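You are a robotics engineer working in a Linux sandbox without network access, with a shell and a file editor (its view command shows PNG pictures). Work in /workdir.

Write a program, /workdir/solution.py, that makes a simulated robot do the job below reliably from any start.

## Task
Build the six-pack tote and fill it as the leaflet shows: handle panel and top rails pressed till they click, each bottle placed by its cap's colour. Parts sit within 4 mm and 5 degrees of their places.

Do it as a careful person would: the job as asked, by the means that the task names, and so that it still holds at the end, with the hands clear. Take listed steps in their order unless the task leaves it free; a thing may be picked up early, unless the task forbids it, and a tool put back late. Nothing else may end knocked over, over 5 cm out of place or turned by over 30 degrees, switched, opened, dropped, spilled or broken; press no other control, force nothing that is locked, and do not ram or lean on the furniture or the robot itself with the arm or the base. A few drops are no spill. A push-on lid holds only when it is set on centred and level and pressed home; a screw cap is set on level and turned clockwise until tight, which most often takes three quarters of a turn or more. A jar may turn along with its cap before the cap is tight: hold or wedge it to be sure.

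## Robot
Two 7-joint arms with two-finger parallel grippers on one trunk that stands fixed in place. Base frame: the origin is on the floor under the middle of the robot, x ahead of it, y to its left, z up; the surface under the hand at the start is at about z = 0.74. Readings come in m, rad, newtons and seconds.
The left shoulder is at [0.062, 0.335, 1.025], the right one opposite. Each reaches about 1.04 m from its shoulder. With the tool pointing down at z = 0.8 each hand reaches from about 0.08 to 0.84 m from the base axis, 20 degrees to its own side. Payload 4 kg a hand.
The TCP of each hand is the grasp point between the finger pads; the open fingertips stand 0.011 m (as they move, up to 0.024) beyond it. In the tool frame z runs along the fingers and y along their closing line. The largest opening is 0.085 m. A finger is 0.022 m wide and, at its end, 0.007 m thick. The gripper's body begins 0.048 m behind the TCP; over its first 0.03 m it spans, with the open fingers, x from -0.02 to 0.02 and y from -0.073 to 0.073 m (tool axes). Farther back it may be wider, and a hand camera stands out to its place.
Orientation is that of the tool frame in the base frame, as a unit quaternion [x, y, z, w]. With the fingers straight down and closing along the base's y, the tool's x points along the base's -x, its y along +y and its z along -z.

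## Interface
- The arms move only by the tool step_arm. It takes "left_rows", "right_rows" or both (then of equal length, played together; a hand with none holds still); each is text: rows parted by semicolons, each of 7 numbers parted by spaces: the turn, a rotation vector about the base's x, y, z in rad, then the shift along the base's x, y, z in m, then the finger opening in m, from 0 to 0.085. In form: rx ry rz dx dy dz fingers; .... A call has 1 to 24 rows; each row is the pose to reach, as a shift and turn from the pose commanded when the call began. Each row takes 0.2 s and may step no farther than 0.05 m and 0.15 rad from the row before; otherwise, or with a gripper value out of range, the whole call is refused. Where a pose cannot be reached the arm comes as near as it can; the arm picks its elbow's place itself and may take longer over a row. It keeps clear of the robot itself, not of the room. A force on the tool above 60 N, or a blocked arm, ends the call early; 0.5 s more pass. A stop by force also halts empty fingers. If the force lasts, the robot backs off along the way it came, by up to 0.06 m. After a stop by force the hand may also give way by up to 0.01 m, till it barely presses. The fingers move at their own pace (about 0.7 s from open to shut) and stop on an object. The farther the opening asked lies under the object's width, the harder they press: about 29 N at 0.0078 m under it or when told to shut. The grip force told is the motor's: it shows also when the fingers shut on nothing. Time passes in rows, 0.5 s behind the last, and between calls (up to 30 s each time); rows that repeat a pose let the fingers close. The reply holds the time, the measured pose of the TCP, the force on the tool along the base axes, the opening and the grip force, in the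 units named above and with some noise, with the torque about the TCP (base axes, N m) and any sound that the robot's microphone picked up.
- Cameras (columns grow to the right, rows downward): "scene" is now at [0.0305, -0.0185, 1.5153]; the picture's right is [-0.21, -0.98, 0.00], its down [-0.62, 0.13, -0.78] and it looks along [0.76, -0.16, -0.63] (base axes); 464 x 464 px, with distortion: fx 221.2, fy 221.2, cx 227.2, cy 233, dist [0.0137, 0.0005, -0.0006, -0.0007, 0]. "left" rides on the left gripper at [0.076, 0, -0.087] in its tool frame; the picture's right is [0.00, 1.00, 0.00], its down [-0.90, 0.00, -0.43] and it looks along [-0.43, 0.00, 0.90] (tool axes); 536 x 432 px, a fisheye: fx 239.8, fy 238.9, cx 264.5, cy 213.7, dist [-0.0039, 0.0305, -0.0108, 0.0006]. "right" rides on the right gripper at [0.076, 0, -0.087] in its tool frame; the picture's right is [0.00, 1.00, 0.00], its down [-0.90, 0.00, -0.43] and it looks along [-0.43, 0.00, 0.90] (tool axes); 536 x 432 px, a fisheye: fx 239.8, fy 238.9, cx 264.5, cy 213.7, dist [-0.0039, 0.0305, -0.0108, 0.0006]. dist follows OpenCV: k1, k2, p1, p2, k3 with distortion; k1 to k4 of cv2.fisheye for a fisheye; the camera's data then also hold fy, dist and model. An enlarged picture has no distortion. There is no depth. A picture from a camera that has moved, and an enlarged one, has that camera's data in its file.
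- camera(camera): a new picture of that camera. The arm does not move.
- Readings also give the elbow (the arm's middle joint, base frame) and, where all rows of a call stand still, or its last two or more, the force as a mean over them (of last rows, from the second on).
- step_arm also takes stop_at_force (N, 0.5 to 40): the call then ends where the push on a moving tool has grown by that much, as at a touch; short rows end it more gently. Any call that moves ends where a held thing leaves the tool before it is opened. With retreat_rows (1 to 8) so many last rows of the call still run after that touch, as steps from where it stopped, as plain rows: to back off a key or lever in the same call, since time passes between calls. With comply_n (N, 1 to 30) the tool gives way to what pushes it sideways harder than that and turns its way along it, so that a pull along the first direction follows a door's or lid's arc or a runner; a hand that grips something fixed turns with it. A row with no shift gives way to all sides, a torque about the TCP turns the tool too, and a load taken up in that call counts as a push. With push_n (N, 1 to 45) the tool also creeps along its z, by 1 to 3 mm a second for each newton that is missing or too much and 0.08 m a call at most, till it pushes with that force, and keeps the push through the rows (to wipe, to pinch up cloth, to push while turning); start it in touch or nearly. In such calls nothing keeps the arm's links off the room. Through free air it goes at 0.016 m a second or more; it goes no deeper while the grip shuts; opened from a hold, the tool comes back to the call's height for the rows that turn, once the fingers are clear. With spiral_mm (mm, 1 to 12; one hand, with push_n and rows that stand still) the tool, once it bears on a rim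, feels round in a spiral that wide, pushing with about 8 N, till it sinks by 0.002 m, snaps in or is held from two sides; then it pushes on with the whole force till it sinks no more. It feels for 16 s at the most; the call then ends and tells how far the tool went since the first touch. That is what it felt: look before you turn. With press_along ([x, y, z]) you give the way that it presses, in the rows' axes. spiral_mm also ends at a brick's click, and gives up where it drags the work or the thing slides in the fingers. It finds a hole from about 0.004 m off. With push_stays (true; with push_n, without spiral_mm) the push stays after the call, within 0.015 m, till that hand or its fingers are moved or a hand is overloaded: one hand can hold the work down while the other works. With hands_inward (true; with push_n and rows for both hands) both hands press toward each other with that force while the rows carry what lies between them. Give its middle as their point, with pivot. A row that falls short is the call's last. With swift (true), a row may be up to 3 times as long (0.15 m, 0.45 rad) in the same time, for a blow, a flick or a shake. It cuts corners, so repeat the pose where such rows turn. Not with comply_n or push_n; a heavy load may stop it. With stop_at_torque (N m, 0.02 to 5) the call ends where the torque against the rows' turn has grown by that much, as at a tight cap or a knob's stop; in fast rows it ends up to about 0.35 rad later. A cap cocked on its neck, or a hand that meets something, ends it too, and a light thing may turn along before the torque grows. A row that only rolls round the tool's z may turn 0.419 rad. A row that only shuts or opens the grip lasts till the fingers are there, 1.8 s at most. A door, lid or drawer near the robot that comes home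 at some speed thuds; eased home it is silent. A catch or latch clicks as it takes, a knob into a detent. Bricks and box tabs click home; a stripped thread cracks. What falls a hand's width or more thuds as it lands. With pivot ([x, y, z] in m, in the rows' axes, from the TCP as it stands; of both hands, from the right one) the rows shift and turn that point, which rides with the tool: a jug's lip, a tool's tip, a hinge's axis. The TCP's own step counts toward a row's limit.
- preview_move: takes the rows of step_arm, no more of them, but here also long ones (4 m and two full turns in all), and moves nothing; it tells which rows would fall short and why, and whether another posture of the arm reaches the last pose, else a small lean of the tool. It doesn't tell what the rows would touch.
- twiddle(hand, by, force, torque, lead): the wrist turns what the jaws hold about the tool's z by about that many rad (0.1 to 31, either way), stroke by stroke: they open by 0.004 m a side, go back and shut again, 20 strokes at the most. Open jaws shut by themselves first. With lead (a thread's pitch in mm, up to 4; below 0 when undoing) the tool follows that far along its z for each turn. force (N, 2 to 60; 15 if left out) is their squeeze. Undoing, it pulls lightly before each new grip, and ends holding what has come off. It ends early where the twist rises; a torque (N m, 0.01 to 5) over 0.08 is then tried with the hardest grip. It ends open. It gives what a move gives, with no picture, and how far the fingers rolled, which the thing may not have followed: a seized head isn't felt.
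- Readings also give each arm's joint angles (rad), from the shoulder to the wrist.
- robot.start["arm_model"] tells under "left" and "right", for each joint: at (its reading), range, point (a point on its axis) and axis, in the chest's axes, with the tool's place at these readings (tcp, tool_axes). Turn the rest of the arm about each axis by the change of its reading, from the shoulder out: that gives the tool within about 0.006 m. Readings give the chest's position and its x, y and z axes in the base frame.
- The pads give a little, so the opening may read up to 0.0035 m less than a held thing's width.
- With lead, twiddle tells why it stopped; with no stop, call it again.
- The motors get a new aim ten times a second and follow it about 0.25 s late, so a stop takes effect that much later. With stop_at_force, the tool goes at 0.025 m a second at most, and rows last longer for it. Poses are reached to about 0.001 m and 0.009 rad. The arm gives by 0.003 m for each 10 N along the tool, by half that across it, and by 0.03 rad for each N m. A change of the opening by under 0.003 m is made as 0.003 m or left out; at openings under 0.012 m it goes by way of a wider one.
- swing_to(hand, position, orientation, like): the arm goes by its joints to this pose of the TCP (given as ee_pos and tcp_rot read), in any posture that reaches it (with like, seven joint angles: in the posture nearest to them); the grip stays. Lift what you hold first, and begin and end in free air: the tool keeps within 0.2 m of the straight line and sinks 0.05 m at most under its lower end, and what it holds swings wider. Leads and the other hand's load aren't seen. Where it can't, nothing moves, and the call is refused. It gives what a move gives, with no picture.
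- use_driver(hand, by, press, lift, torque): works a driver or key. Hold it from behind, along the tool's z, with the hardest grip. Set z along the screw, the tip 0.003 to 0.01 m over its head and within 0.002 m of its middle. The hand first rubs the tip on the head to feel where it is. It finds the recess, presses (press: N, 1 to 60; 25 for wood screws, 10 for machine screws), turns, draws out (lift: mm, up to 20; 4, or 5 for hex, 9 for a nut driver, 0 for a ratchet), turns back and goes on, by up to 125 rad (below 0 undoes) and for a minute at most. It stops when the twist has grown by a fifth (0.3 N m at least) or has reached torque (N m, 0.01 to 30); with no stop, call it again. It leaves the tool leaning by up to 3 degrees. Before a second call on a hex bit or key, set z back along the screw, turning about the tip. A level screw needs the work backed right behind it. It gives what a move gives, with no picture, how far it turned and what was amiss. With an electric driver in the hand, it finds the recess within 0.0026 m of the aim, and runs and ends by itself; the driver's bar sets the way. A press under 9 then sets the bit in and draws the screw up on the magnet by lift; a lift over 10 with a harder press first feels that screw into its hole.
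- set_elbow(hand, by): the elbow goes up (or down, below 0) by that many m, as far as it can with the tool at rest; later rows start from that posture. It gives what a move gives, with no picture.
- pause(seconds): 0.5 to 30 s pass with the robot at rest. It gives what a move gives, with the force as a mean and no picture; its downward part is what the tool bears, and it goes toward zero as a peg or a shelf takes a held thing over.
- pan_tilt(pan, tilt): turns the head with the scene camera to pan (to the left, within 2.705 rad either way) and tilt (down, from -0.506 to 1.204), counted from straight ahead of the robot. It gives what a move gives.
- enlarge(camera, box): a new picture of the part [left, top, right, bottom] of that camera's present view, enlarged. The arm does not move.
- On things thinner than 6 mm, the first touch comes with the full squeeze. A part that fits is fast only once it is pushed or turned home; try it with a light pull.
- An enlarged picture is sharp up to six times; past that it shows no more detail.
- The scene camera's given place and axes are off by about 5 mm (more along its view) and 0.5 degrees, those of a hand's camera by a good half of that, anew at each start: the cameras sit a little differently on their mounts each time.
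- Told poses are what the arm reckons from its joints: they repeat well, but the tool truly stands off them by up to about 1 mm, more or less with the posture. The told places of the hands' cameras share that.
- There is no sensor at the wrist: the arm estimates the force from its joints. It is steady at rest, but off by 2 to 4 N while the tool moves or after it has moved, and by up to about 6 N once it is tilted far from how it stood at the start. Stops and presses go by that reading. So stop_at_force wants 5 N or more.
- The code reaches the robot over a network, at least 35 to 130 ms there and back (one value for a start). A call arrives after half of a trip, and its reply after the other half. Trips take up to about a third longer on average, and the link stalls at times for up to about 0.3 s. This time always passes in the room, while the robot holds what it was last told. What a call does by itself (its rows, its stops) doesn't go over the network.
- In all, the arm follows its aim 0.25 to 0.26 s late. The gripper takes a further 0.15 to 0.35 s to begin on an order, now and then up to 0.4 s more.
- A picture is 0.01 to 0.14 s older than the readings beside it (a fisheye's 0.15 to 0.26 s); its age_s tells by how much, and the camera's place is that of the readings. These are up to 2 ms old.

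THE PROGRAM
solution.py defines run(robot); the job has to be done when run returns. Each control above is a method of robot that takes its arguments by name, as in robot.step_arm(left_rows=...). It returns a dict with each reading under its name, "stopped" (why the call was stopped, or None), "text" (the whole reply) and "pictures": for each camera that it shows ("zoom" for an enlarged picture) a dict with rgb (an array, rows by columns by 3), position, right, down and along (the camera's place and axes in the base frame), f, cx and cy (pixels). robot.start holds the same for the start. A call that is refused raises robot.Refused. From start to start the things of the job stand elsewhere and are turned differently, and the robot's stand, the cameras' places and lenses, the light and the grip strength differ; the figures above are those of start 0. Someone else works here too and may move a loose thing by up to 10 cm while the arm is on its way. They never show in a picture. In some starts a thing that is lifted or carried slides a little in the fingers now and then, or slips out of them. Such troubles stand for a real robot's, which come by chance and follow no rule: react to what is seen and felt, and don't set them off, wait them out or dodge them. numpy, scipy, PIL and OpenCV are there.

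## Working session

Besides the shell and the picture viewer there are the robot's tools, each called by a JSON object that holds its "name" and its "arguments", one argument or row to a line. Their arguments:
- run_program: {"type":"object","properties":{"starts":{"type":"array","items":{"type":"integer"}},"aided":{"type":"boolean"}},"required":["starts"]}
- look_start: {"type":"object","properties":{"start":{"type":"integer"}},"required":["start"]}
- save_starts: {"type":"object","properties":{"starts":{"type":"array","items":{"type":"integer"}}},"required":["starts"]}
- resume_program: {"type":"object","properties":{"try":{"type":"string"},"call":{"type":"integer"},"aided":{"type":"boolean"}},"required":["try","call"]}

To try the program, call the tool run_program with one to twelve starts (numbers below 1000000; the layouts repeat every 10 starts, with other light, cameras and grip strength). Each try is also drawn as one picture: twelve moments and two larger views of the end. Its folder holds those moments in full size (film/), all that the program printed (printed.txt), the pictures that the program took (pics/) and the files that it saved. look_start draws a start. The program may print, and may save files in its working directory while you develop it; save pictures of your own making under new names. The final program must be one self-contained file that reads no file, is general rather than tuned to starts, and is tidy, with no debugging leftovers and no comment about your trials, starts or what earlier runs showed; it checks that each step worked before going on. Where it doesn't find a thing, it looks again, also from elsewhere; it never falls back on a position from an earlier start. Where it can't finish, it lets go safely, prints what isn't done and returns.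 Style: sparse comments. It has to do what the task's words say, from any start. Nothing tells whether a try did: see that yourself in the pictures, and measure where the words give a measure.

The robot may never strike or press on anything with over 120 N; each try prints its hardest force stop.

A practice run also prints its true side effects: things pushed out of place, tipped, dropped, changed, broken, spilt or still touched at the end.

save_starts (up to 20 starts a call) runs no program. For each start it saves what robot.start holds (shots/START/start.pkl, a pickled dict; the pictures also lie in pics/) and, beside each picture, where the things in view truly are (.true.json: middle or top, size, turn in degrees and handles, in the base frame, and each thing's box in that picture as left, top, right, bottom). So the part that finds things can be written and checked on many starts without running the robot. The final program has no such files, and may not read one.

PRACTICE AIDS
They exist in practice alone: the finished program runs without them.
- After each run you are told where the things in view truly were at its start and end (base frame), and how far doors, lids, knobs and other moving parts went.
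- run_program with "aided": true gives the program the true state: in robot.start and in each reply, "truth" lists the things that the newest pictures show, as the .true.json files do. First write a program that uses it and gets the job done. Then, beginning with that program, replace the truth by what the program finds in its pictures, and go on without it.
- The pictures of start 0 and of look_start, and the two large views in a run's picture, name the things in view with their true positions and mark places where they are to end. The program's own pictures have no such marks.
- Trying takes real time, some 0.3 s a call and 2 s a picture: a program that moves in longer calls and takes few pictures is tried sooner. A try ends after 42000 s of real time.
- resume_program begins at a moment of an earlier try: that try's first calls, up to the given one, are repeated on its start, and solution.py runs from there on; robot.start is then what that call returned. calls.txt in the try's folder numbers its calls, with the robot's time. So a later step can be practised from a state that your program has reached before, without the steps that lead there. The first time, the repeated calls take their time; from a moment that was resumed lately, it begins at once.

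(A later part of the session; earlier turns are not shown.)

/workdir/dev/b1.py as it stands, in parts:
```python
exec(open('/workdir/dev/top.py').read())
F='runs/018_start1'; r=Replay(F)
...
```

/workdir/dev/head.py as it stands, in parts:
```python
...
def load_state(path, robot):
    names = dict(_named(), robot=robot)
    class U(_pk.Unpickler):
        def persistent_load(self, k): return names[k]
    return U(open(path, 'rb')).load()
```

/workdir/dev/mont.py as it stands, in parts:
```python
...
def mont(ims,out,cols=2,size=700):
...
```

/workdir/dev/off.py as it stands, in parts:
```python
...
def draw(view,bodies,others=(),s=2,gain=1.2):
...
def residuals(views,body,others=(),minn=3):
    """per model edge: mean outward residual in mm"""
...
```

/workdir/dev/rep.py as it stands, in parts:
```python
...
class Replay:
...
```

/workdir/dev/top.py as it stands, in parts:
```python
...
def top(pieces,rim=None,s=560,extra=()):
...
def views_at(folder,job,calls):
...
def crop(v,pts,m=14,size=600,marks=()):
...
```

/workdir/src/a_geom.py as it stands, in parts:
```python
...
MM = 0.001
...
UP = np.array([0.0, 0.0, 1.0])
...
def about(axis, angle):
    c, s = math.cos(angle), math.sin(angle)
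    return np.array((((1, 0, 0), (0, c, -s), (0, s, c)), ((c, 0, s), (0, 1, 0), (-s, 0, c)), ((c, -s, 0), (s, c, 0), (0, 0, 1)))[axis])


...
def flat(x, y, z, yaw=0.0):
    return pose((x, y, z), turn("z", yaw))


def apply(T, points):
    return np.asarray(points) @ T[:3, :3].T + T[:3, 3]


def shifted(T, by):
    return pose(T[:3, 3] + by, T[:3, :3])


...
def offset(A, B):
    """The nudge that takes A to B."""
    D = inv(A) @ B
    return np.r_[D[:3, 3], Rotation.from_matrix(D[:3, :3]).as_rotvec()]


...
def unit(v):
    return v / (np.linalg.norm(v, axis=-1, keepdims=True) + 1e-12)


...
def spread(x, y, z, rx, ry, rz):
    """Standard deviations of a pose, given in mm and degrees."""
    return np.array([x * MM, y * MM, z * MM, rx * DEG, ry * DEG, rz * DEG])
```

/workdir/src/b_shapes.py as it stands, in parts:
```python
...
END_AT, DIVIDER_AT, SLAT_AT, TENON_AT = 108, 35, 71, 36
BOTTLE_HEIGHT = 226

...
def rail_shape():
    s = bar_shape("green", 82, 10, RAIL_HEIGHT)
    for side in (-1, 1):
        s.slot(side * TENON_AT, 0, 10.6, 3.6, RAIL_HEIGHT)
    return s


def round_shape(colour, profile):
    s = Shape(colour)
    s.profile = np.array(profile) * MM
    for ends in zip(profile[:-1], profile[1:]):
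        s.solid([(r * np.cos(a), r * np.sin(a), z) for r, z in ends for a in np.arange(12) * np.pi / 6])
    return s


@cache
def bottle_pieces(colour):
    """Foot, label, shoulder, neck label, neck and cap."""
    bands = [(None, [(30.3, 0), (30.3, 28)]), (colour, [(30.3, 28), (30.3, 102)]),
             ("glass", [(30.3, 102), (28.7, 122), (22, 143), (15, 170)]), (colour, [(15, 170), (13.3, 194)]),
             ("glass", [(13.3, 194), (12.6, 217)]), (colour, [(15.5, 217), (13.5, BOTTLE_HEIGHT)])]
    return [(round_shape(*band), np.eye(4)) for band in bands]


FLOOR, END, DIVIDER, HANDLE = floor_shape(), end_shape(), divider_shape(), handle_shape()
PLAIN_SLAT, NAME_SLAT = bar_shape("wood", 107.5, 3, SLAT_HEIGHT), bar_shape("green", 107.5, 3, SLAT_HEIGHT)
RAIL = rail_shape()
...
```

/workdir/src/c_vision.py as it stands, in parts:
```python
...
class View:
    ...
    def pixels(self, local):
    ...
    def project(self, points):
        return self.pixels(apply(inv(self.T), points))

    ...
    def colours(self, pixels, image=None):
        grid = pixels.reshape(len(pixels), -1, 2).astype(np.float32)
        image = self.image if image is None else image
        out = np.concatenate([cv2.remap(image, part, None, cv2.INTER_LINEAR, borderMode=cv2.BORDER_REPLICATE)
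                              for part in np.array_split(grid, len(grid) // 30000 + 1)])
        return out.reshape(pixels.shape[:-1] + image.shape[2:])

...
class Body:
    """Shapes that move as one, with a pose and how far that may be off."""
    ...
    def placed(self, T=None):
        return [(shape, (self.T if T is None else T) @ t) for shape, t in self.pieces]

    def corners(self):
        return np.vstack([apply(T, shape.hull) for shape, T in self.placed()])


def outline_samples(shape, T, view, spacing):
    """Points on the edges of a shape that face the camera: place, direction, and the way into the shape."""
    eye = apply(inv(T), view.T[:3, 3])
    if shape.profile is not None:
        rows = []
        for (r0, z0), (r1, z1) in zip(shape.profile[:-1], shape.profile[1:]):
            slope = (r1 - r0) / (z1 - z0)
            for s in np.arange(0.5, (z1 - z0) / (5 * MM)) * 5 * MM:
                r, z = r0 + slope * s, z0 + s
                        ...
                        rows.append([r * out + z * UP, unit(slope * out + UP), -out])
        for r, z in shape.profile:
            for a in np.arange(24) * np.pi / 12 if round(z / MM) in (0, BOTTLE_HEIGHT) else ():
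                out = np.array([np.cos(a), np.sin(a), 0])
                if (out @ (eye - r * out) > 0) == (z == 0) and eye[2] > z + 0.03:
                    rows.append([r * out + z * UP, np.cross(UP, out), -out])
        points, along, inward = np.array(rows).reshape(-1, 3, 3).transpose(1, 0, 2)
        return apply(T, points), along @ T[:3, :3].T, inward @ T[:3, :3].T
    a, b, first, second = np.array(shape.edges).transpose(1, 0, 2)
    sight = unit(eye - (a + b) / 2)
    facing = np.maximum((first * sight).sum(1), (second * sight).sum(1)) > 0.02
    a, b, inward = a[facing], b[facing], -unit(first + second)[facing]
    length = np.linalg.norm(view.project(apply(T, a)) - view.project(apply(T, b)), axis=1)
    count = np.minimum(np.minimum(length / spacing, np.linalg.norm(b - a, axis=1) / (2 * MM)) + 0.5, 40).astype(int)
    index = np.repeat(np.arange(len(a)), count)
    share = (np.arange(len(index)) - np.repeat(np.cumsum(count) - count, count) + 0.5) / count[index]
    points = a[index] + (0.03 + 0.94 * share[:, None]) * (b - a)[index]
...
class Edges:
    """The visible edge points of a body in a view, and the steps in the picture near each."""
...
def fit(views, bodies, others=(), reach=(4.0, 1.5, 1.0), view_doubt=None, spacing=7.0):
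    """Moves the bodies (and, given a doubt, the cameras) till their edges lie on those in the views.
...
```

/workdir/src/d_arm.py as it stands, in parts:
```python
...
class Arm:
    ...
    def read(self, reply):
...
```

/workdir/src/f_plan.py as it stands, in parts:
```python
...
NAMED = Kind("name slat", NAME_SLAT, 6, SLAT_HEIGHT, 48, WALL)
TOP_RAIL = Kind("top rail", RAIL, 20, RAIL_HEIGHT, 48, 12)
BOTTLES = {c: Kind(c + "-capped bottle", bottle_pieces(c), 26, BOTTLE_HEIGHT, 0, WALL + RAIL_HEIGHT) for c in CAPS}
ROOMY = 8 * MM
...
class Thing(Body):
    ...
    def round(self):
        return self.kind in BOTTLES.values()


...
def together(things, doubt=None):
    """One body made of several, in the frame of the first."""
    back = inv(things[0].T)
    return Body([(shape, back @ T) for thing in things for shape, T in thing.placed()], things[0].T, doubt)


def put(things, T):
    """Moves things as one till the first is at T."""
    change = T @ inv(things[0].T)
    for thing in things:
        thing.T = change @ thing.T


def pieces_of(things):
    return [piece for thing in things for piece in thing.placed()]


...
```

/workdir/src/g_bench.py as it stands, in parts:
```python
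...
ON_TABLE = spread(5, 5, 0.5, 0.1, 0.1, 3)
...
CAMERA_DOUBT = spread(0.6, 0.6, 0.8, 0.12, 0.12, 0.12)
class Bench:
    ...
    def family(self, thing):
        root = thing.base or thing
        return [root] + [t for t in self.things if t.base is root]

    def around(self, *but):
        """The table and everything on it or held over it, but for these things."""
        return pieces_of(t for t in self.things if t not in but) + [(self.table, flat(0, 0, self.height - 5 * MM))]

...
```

View /workdir/pics/a.png

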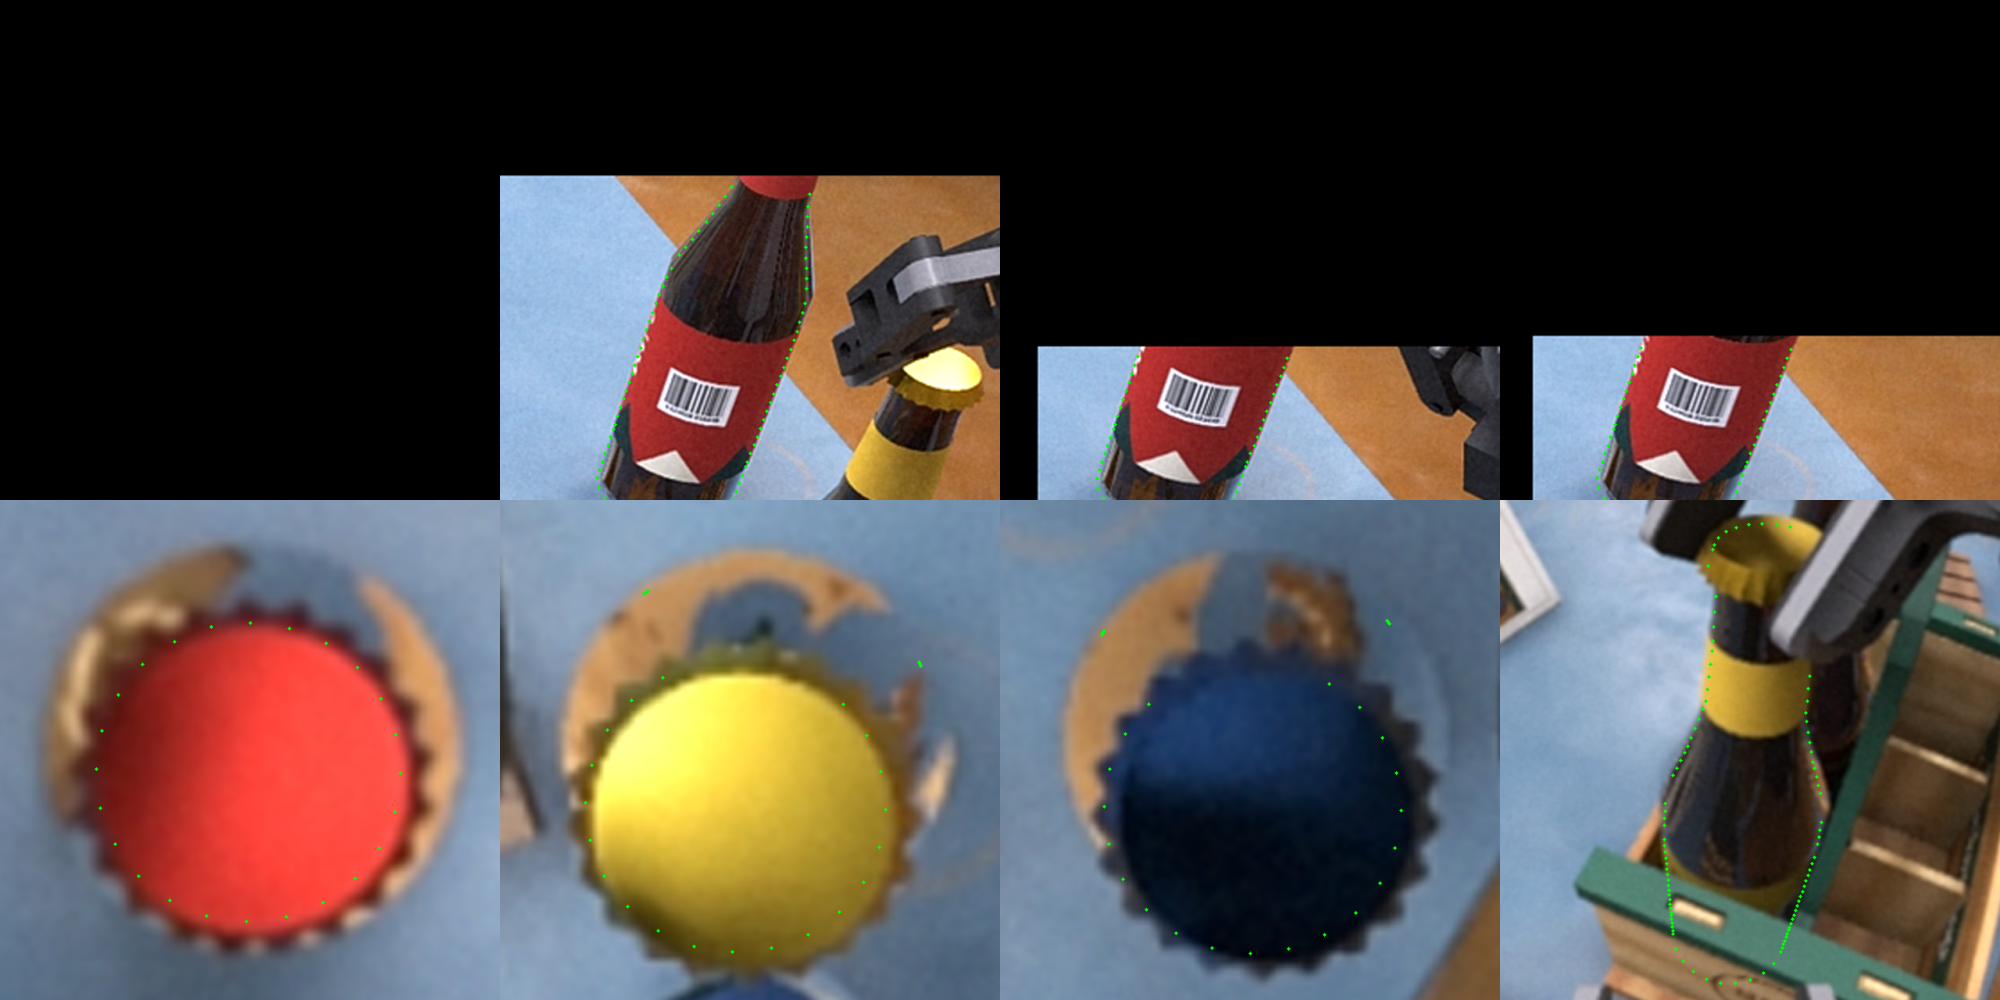

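```bash
cd /workdir; grep -n "located\|calibrated" runs/017_start1/notes.txt | head -14 | cut -c1-150; cat > dev/b2.py <<'E'
exec(open('/workdir/dev/top.py').read())
F='runs/017_start1'; r=Replay(F)
job=load_state(F+'/state_s.pkl',r)
calls=[i+1 for i,(n,kw,rep) in enumerate(r.all[:75]) if n=='enlarge']
vs=views_at(F,job,calls)
truth={'yellow':[(.569,.32),(.664,-.604)],'red':[(.689,.312),(.862,-.667)],'blue':[(.895,.358),(.575,-.603)]}
ims=[]
for c in truth:
  for p in truth[c]:
    P=np.array([*p,.74])
    v=min(vs,key=lambda v:np.linalg.norm(v.project(P+.11*UP)-v.centre*0-v.size/2)/v.f[0]*1000+3000/v.f[0]*10)
    d=unit((v.T[:3,3]-P)*(1,1,0)); side=np.cross(UP,d)
    S=4
    u,z=np.meshgrid(np.arange(-45,45,1/S),np.arange(245,-35,-1/S))
    pts=P+u[...,None]*MM*side+z[...,None]*MM*UP
    im=np.clip(v.colours(v.project(pts.reshape(-1,3)).reshape(*u.shape,2),v.picture['rgb'].astype(np.float32))[...,::-1]*1.3/v.white.mean(),0,255).astype(np.uint8).copy()
    for zz in range(0,241,20): cv2.line(im,(0,(245-zz)*S),(14,(245-zz)*S),(255,255,255)); cv2.putText(im,str(zz),(16,(245-zz)*S+4),0,.4,(255,255,255))
    e=Edges(Body(bottle_pieces(c),flat(*P)),v,[],1.5,7)
    E=v.T[:3,3]; t=((P-E)@d)/((e.points-E)@d); Q=E+t[:,None]*(e.points-E)-P
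    for a,b in zip(Q@side/MM,Q[:,2]/MM): cv2.circle(im,(int(round((a+45)*S)),int(round((245-b)*S))),1,(0,255,0),-1)
    print(c,p,'elev',np.degrees(np.arctan2((E-P)[2]-.1,np.linalg.norm((E-P)[:2]))))
    ims.append(im)
cv2.imwrite('pics/a.png',np.hstack(ims))
E
python3 dev/b2.py
```

```text
20:  30   86 calibrated [719.8 -164.4 756.3|0.00 0.00 4.86] [-2.99 -1.95  5.39 -0.22 -0.73 -0.2 ] [ 0.6   0.09 -7.9   0.03  0.04 -0.41] [-0.74 -2.15 -
21:  31   86 located floor 1.00 [719.9 -164.4 756.2|0.00 -0.02 4.86]
22:  32   86 located leaflet 0.96 [982.2 -79.8 740.4|-0.00 -0.02 -10.26]
23:  33   86 located panel rack 0.90 [690.6 112.1 740.3|-0.01 -0.02 11.54]
24:  34   86 located slat rack 0.94 [652.7 -434.4 739.0|0.00 -0.05 -159.92]
25:  37   86 located yellow-capped bottle 0.54 [571.9 323.0 740.0|0.13 -0.02 0.68]
26:  40   86 located red-capped bottle 0.69 [866.1 -671.0 740.1|-0.00 -0.04 0.68]
27:  43   86 located blue-capped bottle 0.68 [901.8 361.5 740.1|0.09 -0.01 0.68]
28:  46   86 located yellow-capped bottle 0.73 [667.4 -607.0 740.1|-0.04 -0.02 0.68]
29:  49   86 located red-capped bottle 0.73 [691.3 313.1 740.8|0.02 0.14 0.68]
30:  52   86 located blue-capped bottle 0.46 [577.9 -605.8 739.9|-0.02 -0.02 0.68]
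31:  55   86 located top rail 0.69 [571.2 -96.4 740.2|0.00 -0.00 -88.91]
32:  58   86 located top rail 0.81 [863.1 -161.0 740.2|0.02 -0.01 77.53]
39:  86  145 located floor 1.00 [628.4 -167.8 756.2|0.01 -0.00 5.30]
yellow (0.569, 0.32) elev 46.7119699164072
yellow (0.664, -0.604) elev 37.775515601905624
red (0.689, 0.312) elev 42.45833110867877
red (0.862, -0.667) elev 32.38909908614177
blue (0.895, 0.358) elev 35.51117724780729
blue (0.575, -0.603) elev 39.90827268672852
```

View /workdir/pics/a.png

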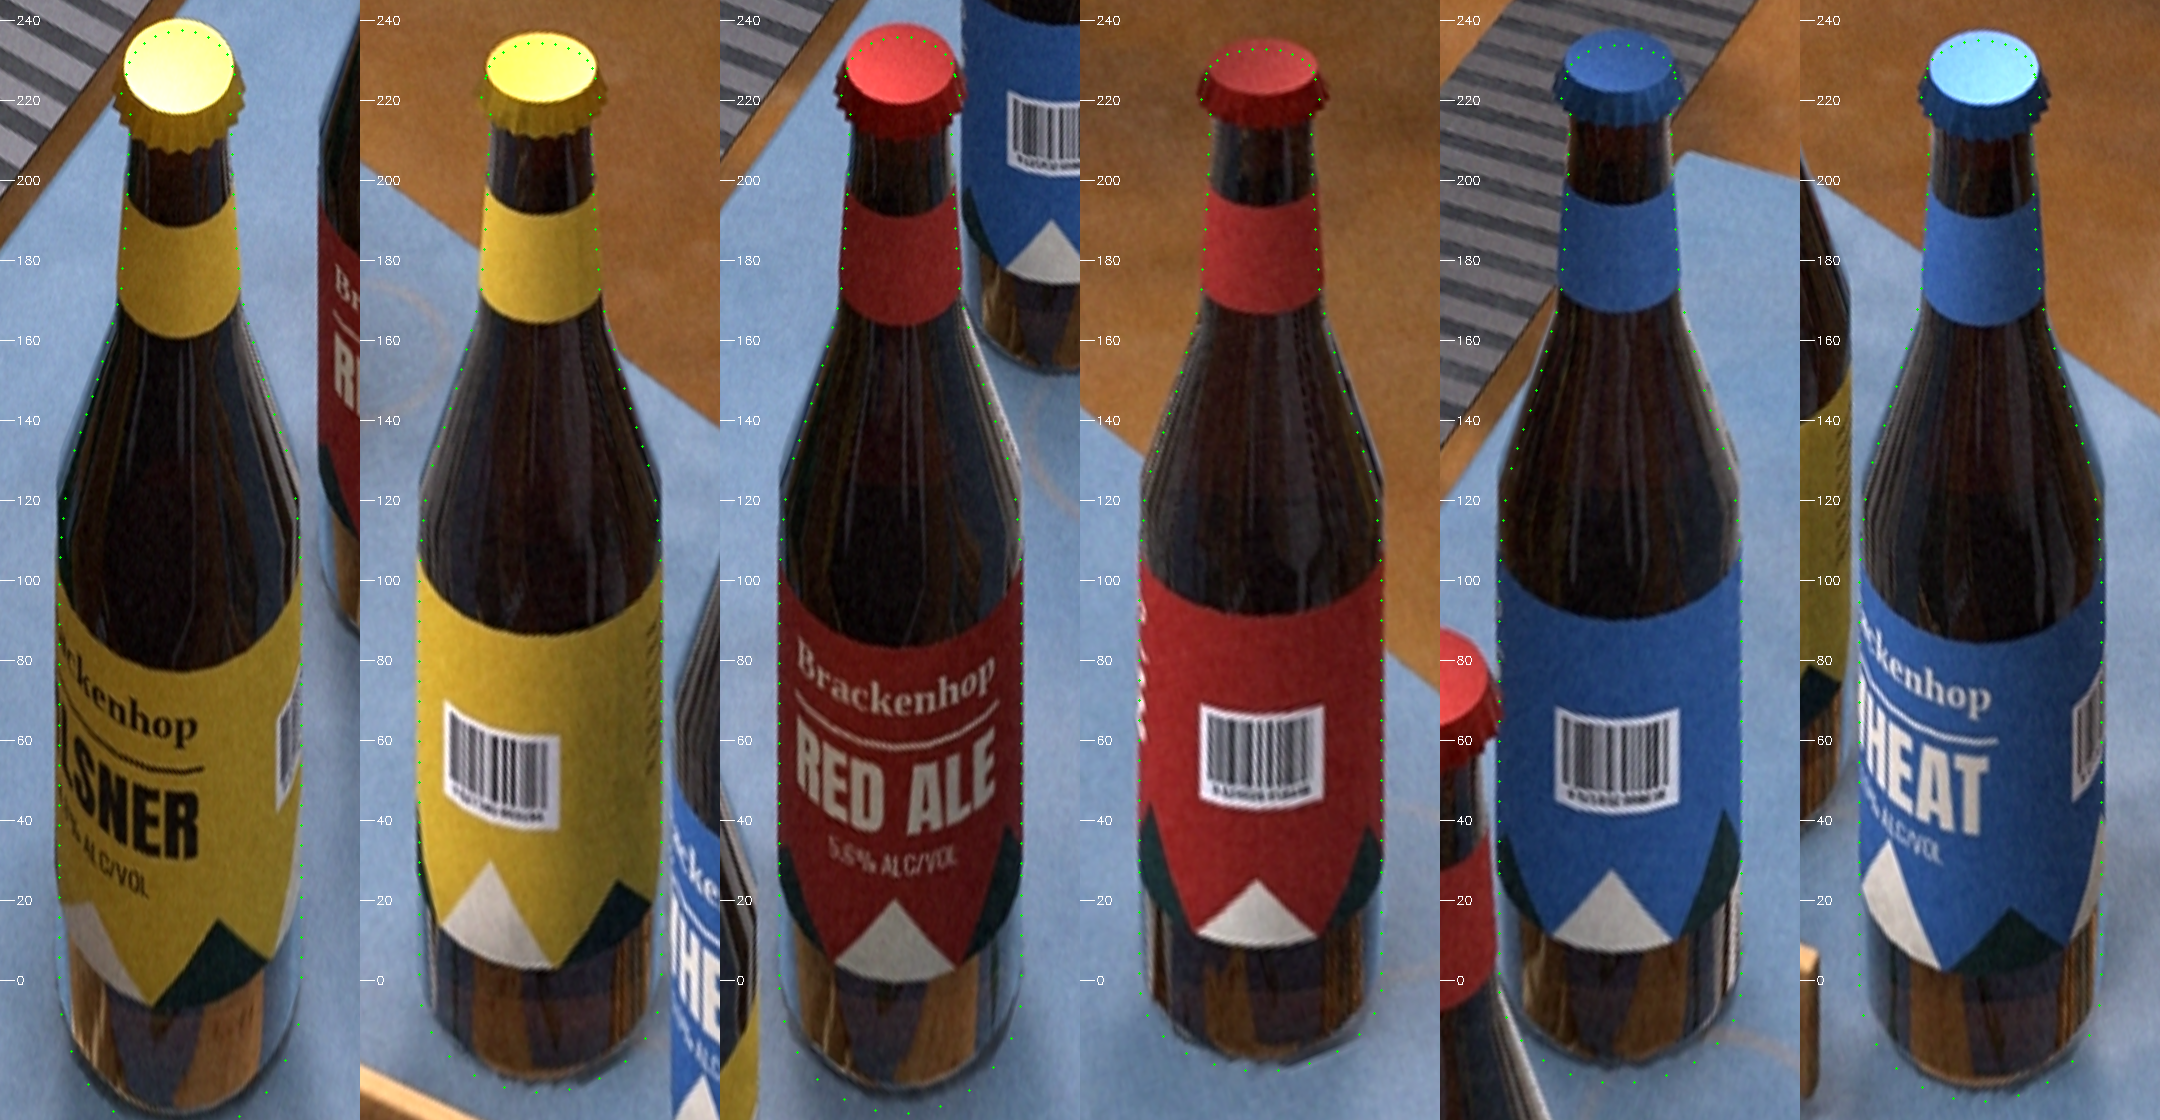

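```bash
cd /workdir; python3 - <<'E'
p='src/b_shapes.py'; s=open(p).read()
a=s.index("@cache\ndef bottle_pieces"); b=s.index("FLOOR, END, DIVIDER, HANDLE =")
s=s[:a]+'''@cache
def bottle_pieces(colour):
    """Foot, label, shoulder, neck label, neck and cap."""
    bands = [(None, [(30.3, 0), (30.3, 30)]), (colour, [(30.5, 30), (30.5, 110)]),
             ("glass", [(30.3, 110), (30.3, 122), (15, 175)]), (colour, [(15.3, 175), (14, 200)]),
             ("glass", [(13.7, 200), (12.7, 222)]), ("cap", [(16, 222), (13.5, BOTTLE_HEIGHT)])]
    return [(round_shape(*band), np.eye(4)) for band in bands]


'''+s[b:]
s=s.replace("BOTTLE_HEIGHT = 226","BOTTLE_HEIGHT = 228")
s=s.replace("    s.profile = np.array(profile) * MM\n","    s.profile = np.array(profile) * MM\n")
open(p,'w').write(s)
p='src/c_vision.py'; s=open(p).read()
a=s.index("def outline_samples"); b=s.index("    a, b, first, second = np.array(shape.edges)")
s=s[:a]+'''def round_samples(shape, eye):
    """Points on the outline and the rims of a label or a cap; glass mirrors too much to be of use."""
    rows = []
    if shape.colour not in (None, "glass"):
        (r0, z0), (r1, z1) = shape.profile
        slope = (r1 - r0) / (z1 - z0)
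        for z in np.arange(z0 + 4 * MM, z1 - 3 * MM, 4 * MM):
            r = r0 + slope * (z - z0)
            cosine = (r + slope * (eye[2] - z)) / np.hypot(eye[0], eye[1])
            if abs(cosine) < 0.9:
                for a in np.arctan2(eye[1], eye[0]) + np.arccos(cosine) * np.array([-1, 1]):
                    out = about(2, a)[:, 0]
                    rows.append([r * out + z * UP, unit(slope * out + UP), -out])
        for (r, z, way), a in product(((r0, z0, 1), (r1, z1, -1)), np.arange(30) * np.pi / 15):
            out = about(2, a)[:, 0]
            point = r * out + z * UP
            if unit(out - slope * UP) @ unit(eye - point) > 0.15:
                rows.append([point, np.cross(UP, out), way * unit(slope * out + UP)])
            elif shape.colour == "cap" and way < 0 and unit(eye - point)[2] > 0.15:
                rows.append([point, np.cross(UP, out), -out])
    return np.array(rows).reshape(-1, 3, 3).transpose(1, 0, 2)


def outline_samples(shape, T, view, spacing):
    """Points on the edges of a shape that face the camera: place, direction, and the way into the shape."""
    eye = apply(inv(T), view.T[:3, 3])
    if shape.profile is not None:
        points, along, inward = round_samples(shape, eye)
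        return apply(T, points), along @ T[:3, :3].T, inward @ T[:3, :3].T
'''+s[b:]
open(p,'w').write(s)
E
cat > dev/b3.py <<'E'
exec(open('/workdir/dev/top.py').read())
F='runs/017_start1'; r=Replay(F)
job=load_state(F+'/state_s.pkl',r)
calls=[i+1 for i,(n,kw,rep) in enumerate(r.all[:75]) if n=='enlarge']
vs=views_at(F,job,calls)
truth={'yellow':[(.569,.32),(.664,-.604)],'red':[(.689,.312),(.862,-.667)],'blue':[(.895,.358),(.575,-.603)]}
B=[(c,flat(*p,.74)) for c in truth for p in truth[c]]
rng=np.random.default_rng(0); ims=[]
def test(views,c,T,doubt=spread(5,5,.5,.1,.1,.003)):
    oth=[p for c2,T2 in B if T2 is not T for p in Body(bottle_pieces(c2),T2).placed()]
    out=[]
    for k in range(3):
        b=Body(bottle_pieces(c),shifted(T,(*rng.uniform(-4,4,2)*MM,0)),doubt); Ts=[v.T.copy() for v in views]
        fit(views,[b],oth,(6,2,1.2),CAMERA_DOUBT if len(views)>1 else None); out.append('%.2f/%d %s'%(b.support,b.seen,np.round((b.T-T)[:2,3]/MM,1)))
        if k==2: 
            for v in views: ims.append(crop(v,b.corners(),8,400,[Edges(b,v,b.placed(),1.5,7).points]))
        for v,t in zip(views,Ts): v.T=t
    print(c,*out)
for c,T in B:
    P=T[:3,3]
    test([min(vs,key=lambda v:np.linalg.norm(v.project(P+.11*UP)-v.size/2)/v.f[0]*1000+3000/v.f[0]*10)],c,T)
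F='runs/018_start1'; r=Replay(F)
for calls,i in (((304,305),2),((343,344),1),((384,385),5)):
    test(views_at(F,job,calls),*B[i])
mont(ims,'pics/a.png',6,330)
E
python3 dev/b3.py
```

```text
yellow 0.78/144 [0.  0.9] 0.77/144 [-0.1  0.9] 0.78/144 [0.1 0.9]
yellow 0.87/147 [0.3 0. ] 0.87/147 [0.2 0.1] 0.87/147 [ 0.4 -0.1]
red 0.81/146 [1.4 0.7] 0.82/146 [1.3 0.7] 0.81/146 [1.4 0.7]
red 0.81/145 [ 0.5 -1. ] 0.81/145 [ 0.5 -1. ] 0.81/145 [ 0.6 -1. ]
blue 0.74/144 [2.4 1.5] 0.75/144 [2.5 1.6] 0.76/144 [2.4 1.5]
blue 0.62/145 [-0.2 -0.7] 0.63/145 [-0.3 -0.6] 0.62/145 [-0.2 -0.7]
red 0.81/169 [-0.3 -0.5] 0.80/169 [-0.2 -0.6] 0.81/169 [-0.3 -0.6]
yellow 0.87/187 [-1.  -0.6] 0.88/187 [-1.1 -0.5] 0.87/187 [-1.1 -0.5]
blue 0.62/180 [-1.5  0.1] 0.62/180 [-1.4 -0. ] 0.62/180 [-1.3 -0.1]
```

View /workdir/pics/a.png

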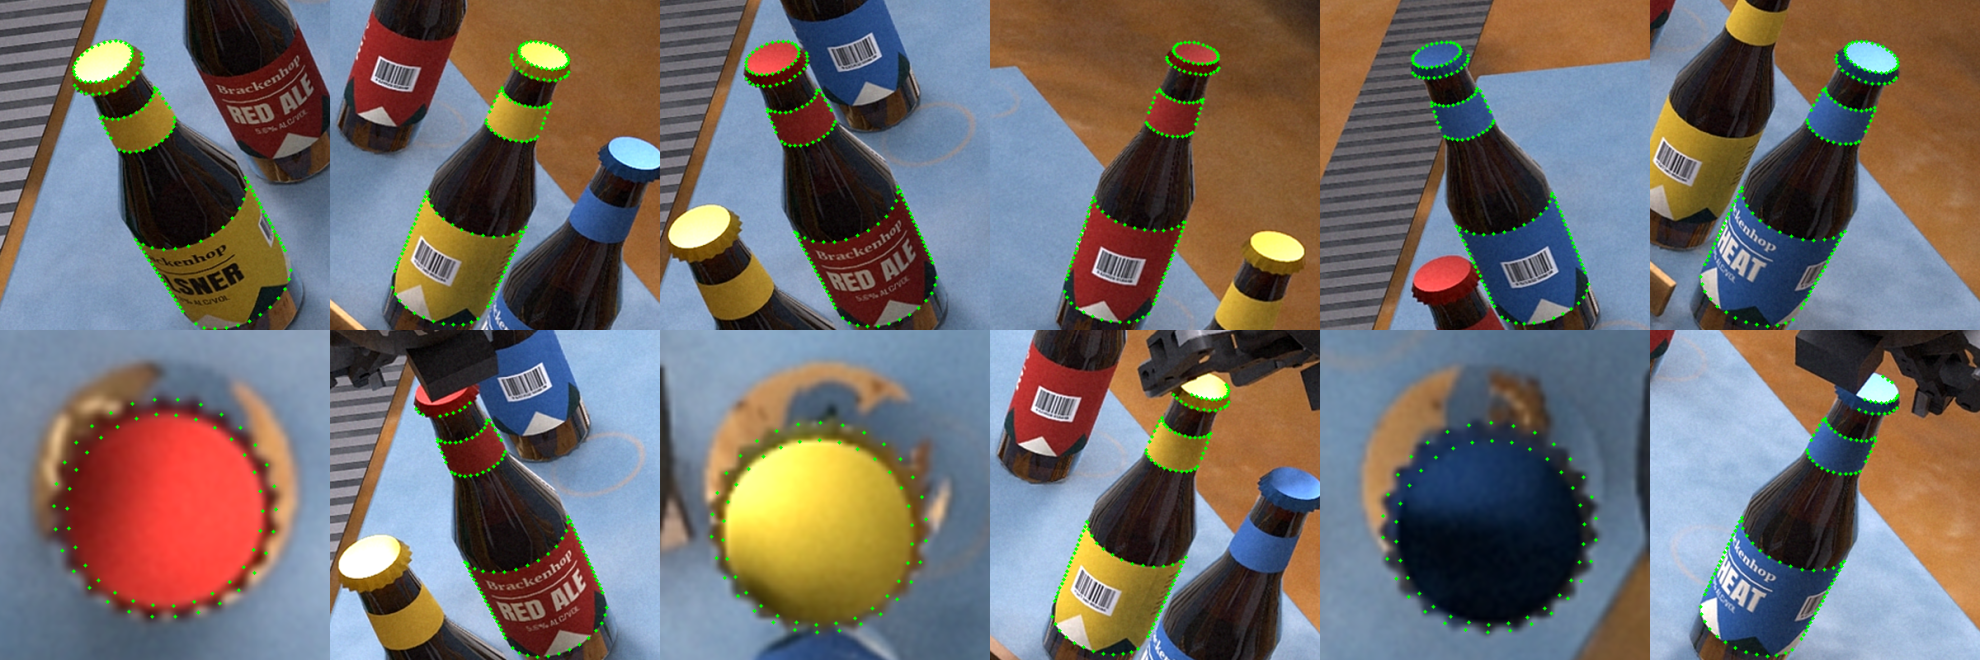

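```bash
cd /workdir; cat > dev/b4.py <<'E'
exec(open('/workdir/dev/top.py').read())
F='runs/018_start1'; r=Replay(F)
job=load_state(F+'/state_15.pkl',r)
v=views_at(F,job,[391])[0]
b=Body(bottle_pieces('blue'),flat(.575,-.603,.74),spread(5,5,.5,.1,.1,.003)); fit([v],[b],(),(6,2,1.2))
e=Edges(b,v,b.placed(),1.2,7); z=np.round(apply(inv(b.T),e.points)[:,2]/MM)
fine=np.hypot(.6,.3*e.scale)
for lo,hi in ((30,30),(31,109),(110,110),(175,175),(176,199),(200,200),(222,222),(228,228)):
    k=(z>=lo)&(z<=hi); i=(e.strength*np.exp(-.5*(e.steps/3)**2)).argmax(1); a=np.arange(e.count)
    print(lo,hi,k.sum(),'str',np.median(e.strength[a,i][k]).round(2),'step mm',np.round((e.steps[a,i]/e.scale)[k],1))
print(e.scale.mean(), v.white)
# rail
job=load_state(F+'/state_13.pkl',r)
for calls,n in (([188,189],0),([249,250],1),([199,200,201],2)):
    vs=views_at(F,job,calls)
    t=[t for t in job.things if t.kind is TOP_RAIL]
    if n<2:
        T=min((x.origin[0] for x in t),key=lambda T:np.linalg.norm(T[:3,3]-vs[0].T[:3,3]))
        b=Body(RAIL,T,ON_TABLE); fit(vs,[b],(),(3,1.5,1.2),CAMERA_DOUBT); print(b.support); residuals(vs,b)
        if n==0: ims=[]
        ims+=[crop(v,b.corners(),8,800,[Edges(b,v,b.placed(),1.5,7).points]) for v in vs]
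mont(ims,'pics/a.png',2,800)
E
python3 dev/b4.py
```

```text
30 30 13 str 0.09 step mm [ 0.2  0.3  0.3  0.2 -2.6 -1.4  0.2 -0.  -0.  -2.8 -1.5 -3.2  0.2]
31 109 38 str 0.1 step mm [ 0.6 -2.5  0.6 -1.9  0.4 -1.4  0.4 -0.   0.6 -0.  -0.5 -0.  -1.6  0.1 -0.6  0.  -0.7 -0.1  0.4 -0.1  0.4 -0.1 -2.  -2.  -0.8 -0.4  0.3 -0.1 -1.5  0.  -0.4  0.   0.   0.   0.2  0.1  0.3  0.1]
110 110 13 str 0.75 step mm [ 0.2  0.   0.   0.   0.1  0.1  0.   0.1  0.1  0.3  0.   0.2 -1.5]
175 175 13 str 0.72 step mm [-0.2  0.   0.1  0.1  0.   0.1  0.1  0.   0.  -0.   0.1  0.   1. ]
176 199 10 str 0.09 step mm [ 0.2  0.   0.1 -0.1  0.1 -0.1  0.  -0.2 -0.1 -0.3]
200 200 13 str 0.53 step mm [ 0.7  0.5  0.4  0.4  0.5  0.5  0.4  0.4  0.4  0.6  0.3  0.5 -0.8]
222 222 15 str 0.82 step mm [0.3 0.3 0.5 1.1 0.5 0.7 1.1 1.  0.9 1.  0.7 0.8 0.5 0.7 0.4]
228 228 30 str 0.91 step mm [ 0.1  0.1  0.  -0.1  0.1  0.1  0.1  0.1  0.1  0.1  0.   0.   0.   0.  -0.1 -0.  -0.  -0.   0.   0.   0.1  0.1  0.1  0.1  0.2  0.2  0.2  0.1  0.2  0.1]
1.7069531736018564 [0.9  0.9  1.02]
0.54603666
[-82. -10.  12.] [ 82. -10.  12.] -0.63(38) -1.33(13)
[ 82. -10.  12.] [82. 10. 12.] +0.05(7) -0.01(5)
[82. 10.  0.] [-82.  10.   0.] -0.17(17)
[82. 10. 12.] [-82.  10.  12.] -0.80(31) +0.02(23)
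[82. 10.  0.] [82. 10. 12.] -0.24(3)
[-82.  10.  12.] [-82. -10.  12.] +0.23(6) -0.59(3)
[-46.6   3.6  12. ] [-25.4   3.6  12. ] +0.16(7)
[-25.4  -3.6  12. ] [-46.6  -3.6  12. ] -0.26(7)
[25.4  3.6 12. ] [46.6  3.6 12. ] -0.39(7)
[46.6  3.6 12. ] [46.6 -3.6 12. ] +0.08(3)
[46.6 -3.6 12. ] [25.4 -3.6 12. ] +0.41(7)
[25.4 -3.6 12. ] [25.4  3.6 12. ] +0.57(3)
0.7397194
[-82. -10.   0.] [ 82. -10.   0.] -0.17(40)
[-82. -10.  12.] [ 82. -10.  12.] -0.93(12) -0.01(40)
[ 82. -10.  12.] [82. 10. 12.] +0.19(8) +0.27(6)
[ 82. -10.   0.] [ 82. -10.  12.] -0.18(3)
[82. 10. 12.] [-82.  10.  12.] -0.43(40)
[-82.  10.  12.] [-82. -10.  12.] +0.24(6) +0.06(6)
[-46.6   3.6  12. ] [-25.4   3.6  12. ] -0.21(6)
[-25.4   3.6  12. ] [-25.4  -3.6  12. ] +0.30(3)
[-25.4  -3.6  12. ] [-46.6  -3.6  12. ] +0.88(6)
[25.4  3.6 12. ] [46.6  3.6 12. ] -0.34(8) +0.94(9)
[46.6  3.6 12. ] [46.6 -3.6 12. ] -0.08(3)
[46.6 -3.6 12. ] [25.4 -3.6 12. ] +0.69(8) -0.58(9)
[25.4 -3.6 12. ] [25.4  3.6 12. ] -0.26(3)
```

View /workdir/pics/a.png

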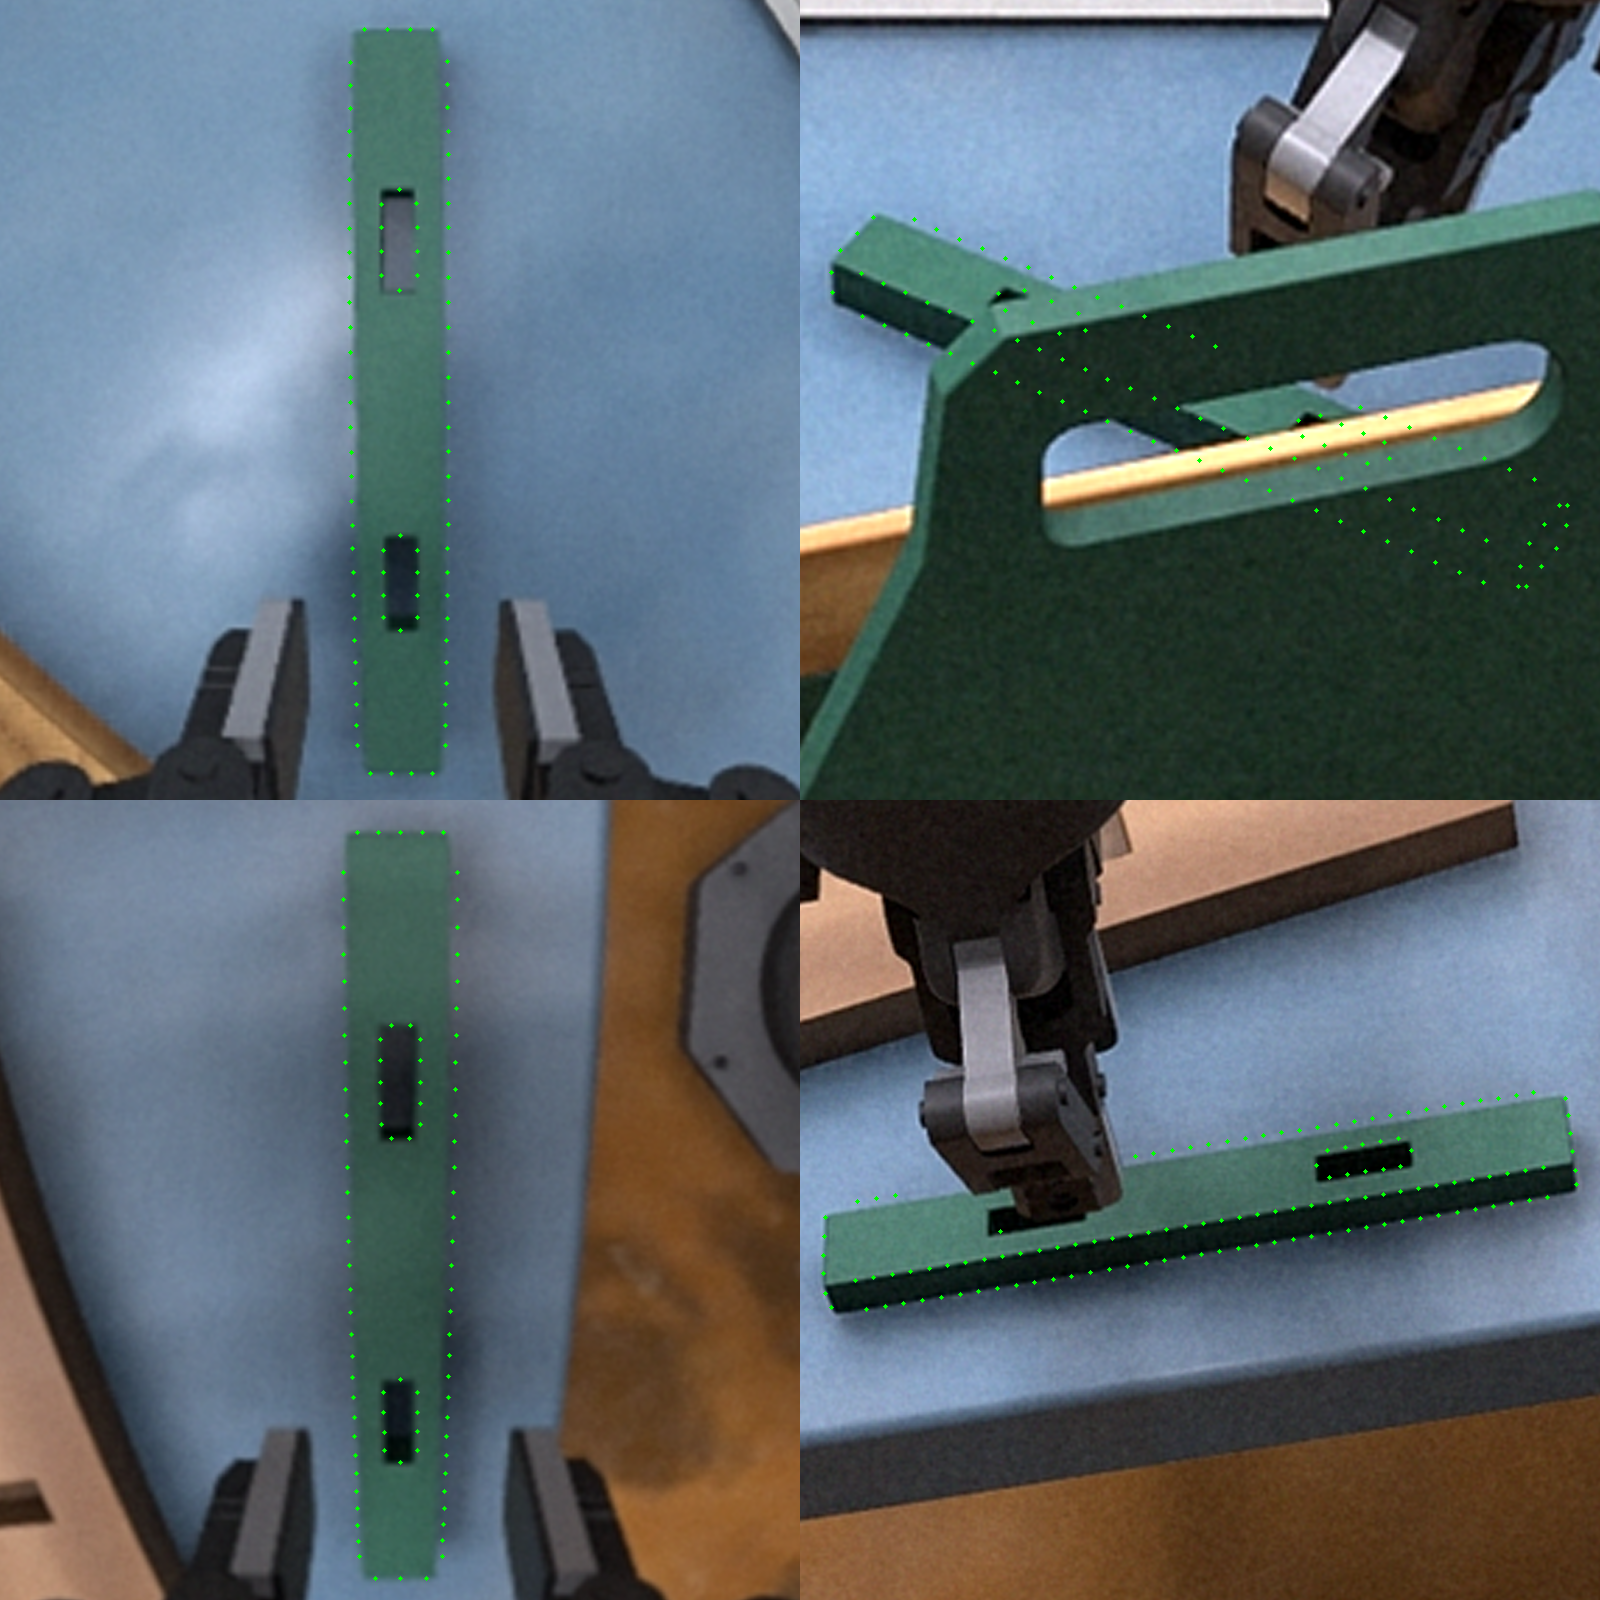

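```bash
cd /workdir; sed -i 's/bar_shape("green", 82, 10, RAIL_HEIGHT)/bar_shape("green", 82, 9, RAIL_HEIGHT)/' src/b_shapes.py; sed -i 's/Kind("top rail", RAIL, 20,/Kind("top rail", RAIL, 18,/; s/bottle_pieces(c), 26, BOTTLE_HEIGHT/bottle_pieces(c), 29, BOTTLE_HEIGHT/' src/f_plan.py
cat > dev/b4.py <<'E'
exec(open('/workdir/dev/top.py').read())
F='runs/018_start1'; r=Replay(F)
job=load_state(F+'/state_13.pkl',r)
v=views_at(F,job,[391])[0]
b=Body(bottle_pieces('blue'),flat(.575,-.603,.74),spread(5,5,.5,.1,.1,.003)); fit([v],[b],(),(6,2,1.2))
e=Edges(b,v,b.placed(),1.2,7); z=np.round(apply(inv(b.T),e.points)[:,2]/MM)
k=(z>31)&(z<109)
for d in (-2,-4,-8,4):
    rgb=v.colours(e.pixels[k]+d*e.normal[k]); L=np.log(rgb/v.white+4)
    print(d,np.median(rgb[::2],0),np.median(rgb[1::2],0),np.median(L[:,0]-L[:,1]),np.median(L[:,1]-L[:,2]))
ims=[]
for calls in ([296,297,298],[243,244,245]):
    vs=views_at(F,job,calls)
    tote=job.family(job.floor)
    if calls[0]<250: tote=tote[:-1] if tote[-1].seat[1,3]>0 else tote[:-2]+tote[-1:]
    w=together(tote,ON_TABLE); fit(vs,[w],job.around(*tote),(5,2,1.2),CAMERA_DOUBT); print(w.support); put(tote,w.T)
    for t in tote:
        b=Body(t.pieces,t.T,spread(1,1,1,.3,.3,.3)); fit(vs,[b],pieces_of(x for x in tote if x is not t),(2,1.2))
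        print(t.name,'%.2f'%b.support,b.seen,np.round(offset(t.T,b.T)/spread(1,1,1,1,1,1),1))
    ims+=[draw(v,[w],(),2,1.3/v.white.mean()) for v in vs]
mont(ims,'pics/a.png',2,950)
E
python3 dev/b4.py
```

```text
-2 [ 85.54 104.84 151.57] [55.61 59.42 77.26] -0.16511248992673622 -0.15738040222480887
-4 [ 65.06  94.78 152.1 ] [37.93 48.11 73.24] -0.16303930252021193 -0.15720867909823877
-8 [ 69.99  93.69 149.1 ] [33.66 41.78 68.17] -0.12434510072110161 -0.10501450701279857
4 [127.9  145.27 169.1 ] [127.32 145.81 168.9 ] -0.12316632265907357 -0.024374254114627902
0.8381873
floor 0.99 229 [ 0.3  0.1  0.4  0.  -0.2  0.1]
divider 1.00 21 [ 0.1 -0.3  0.2  0.   0.   0. ]
divider 0.93 45 [-0.  -0.4  0.   0.   0.   0.1]
end panel 0.89 59 [ 0.2  0.2  0.1 -0.1  0.   0. ]
end panel 0.98 85 [-1.   0.2 -1.1 -0.1 -0.1  0.1]
handle panel 0.97 170 [0.2 0.6 0.5 0.1 0.  0.1]
plain slat 0.34 5 [-0.  -0.3 -0.2  0.  -0.   0. ]
plain slat 0.97 42 [ 0.  -0.7 -0.5  0.  -0.   0. ]
name slat 0.20 15 [-0.   0.1  0.1  0.   0.  -0. ]
name slat 0.53 86 [-0.   0.3  0.3  0.  -0.   0. ]
plain slat 0.95 66 [ 0.   0.1 -0.7 -0.   0.  -0.1]
plain slat 1.00 132 [-0.  -0.1 -0.4  0.5 -0.   0.1]
top rail 0.98 201 [-0.2 -0.1 -0.6 -0.  -0.1 -0.3]
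top rail 0.99 121 [-0.4 -0.  -0.7 -0.1  0.1  0.1]
0.80315757
floor 0.97 198 [ 0.1  0.1  0.8 -0.1 -0.2 -0. ]
divider 1.00 63 [ 0.2 -0.2  0.3  0.   0.  -0. ]
divider 1.00 77 [ 0.3 -0.1  0.1  0.1 -0.   0.1]
end panel 0.96 131 [ 1.  -0.3 -0.9 -0.   0.2  0.1]
end panel 0.78 124 [-0.3 -0.2 -1.7 -0.1 -0.1  0.1]
handle panel 0.97 227 [ 0.2  0.8  0.5  0.2 -0.  -0. ]
plain slat 0.87 46 [ 0.   0.6  0.1 -0.  -0.   0. ]
plain slat 0.95 122 [-0.  -0.3  0.2  0.6 -0.1  0.1]
name slat 0.19 65 [ 0.   0.2  0.   0.  -0.   0. ]
name slat 0.45 135 [-0.  -0.2  0.8  0.  -0.1  0.1]
plain slat 0.99 161 [ 0.   0.3 -0.7  0.1 -0.1  0. ]
plain slat 0.98 212 [-0.  -0.2 -0.7  0.3 -0.2  0.1]
top rail 0.95 228 [ 0.  -0.3 -1.1 -0.1 -0.   0. ]
```

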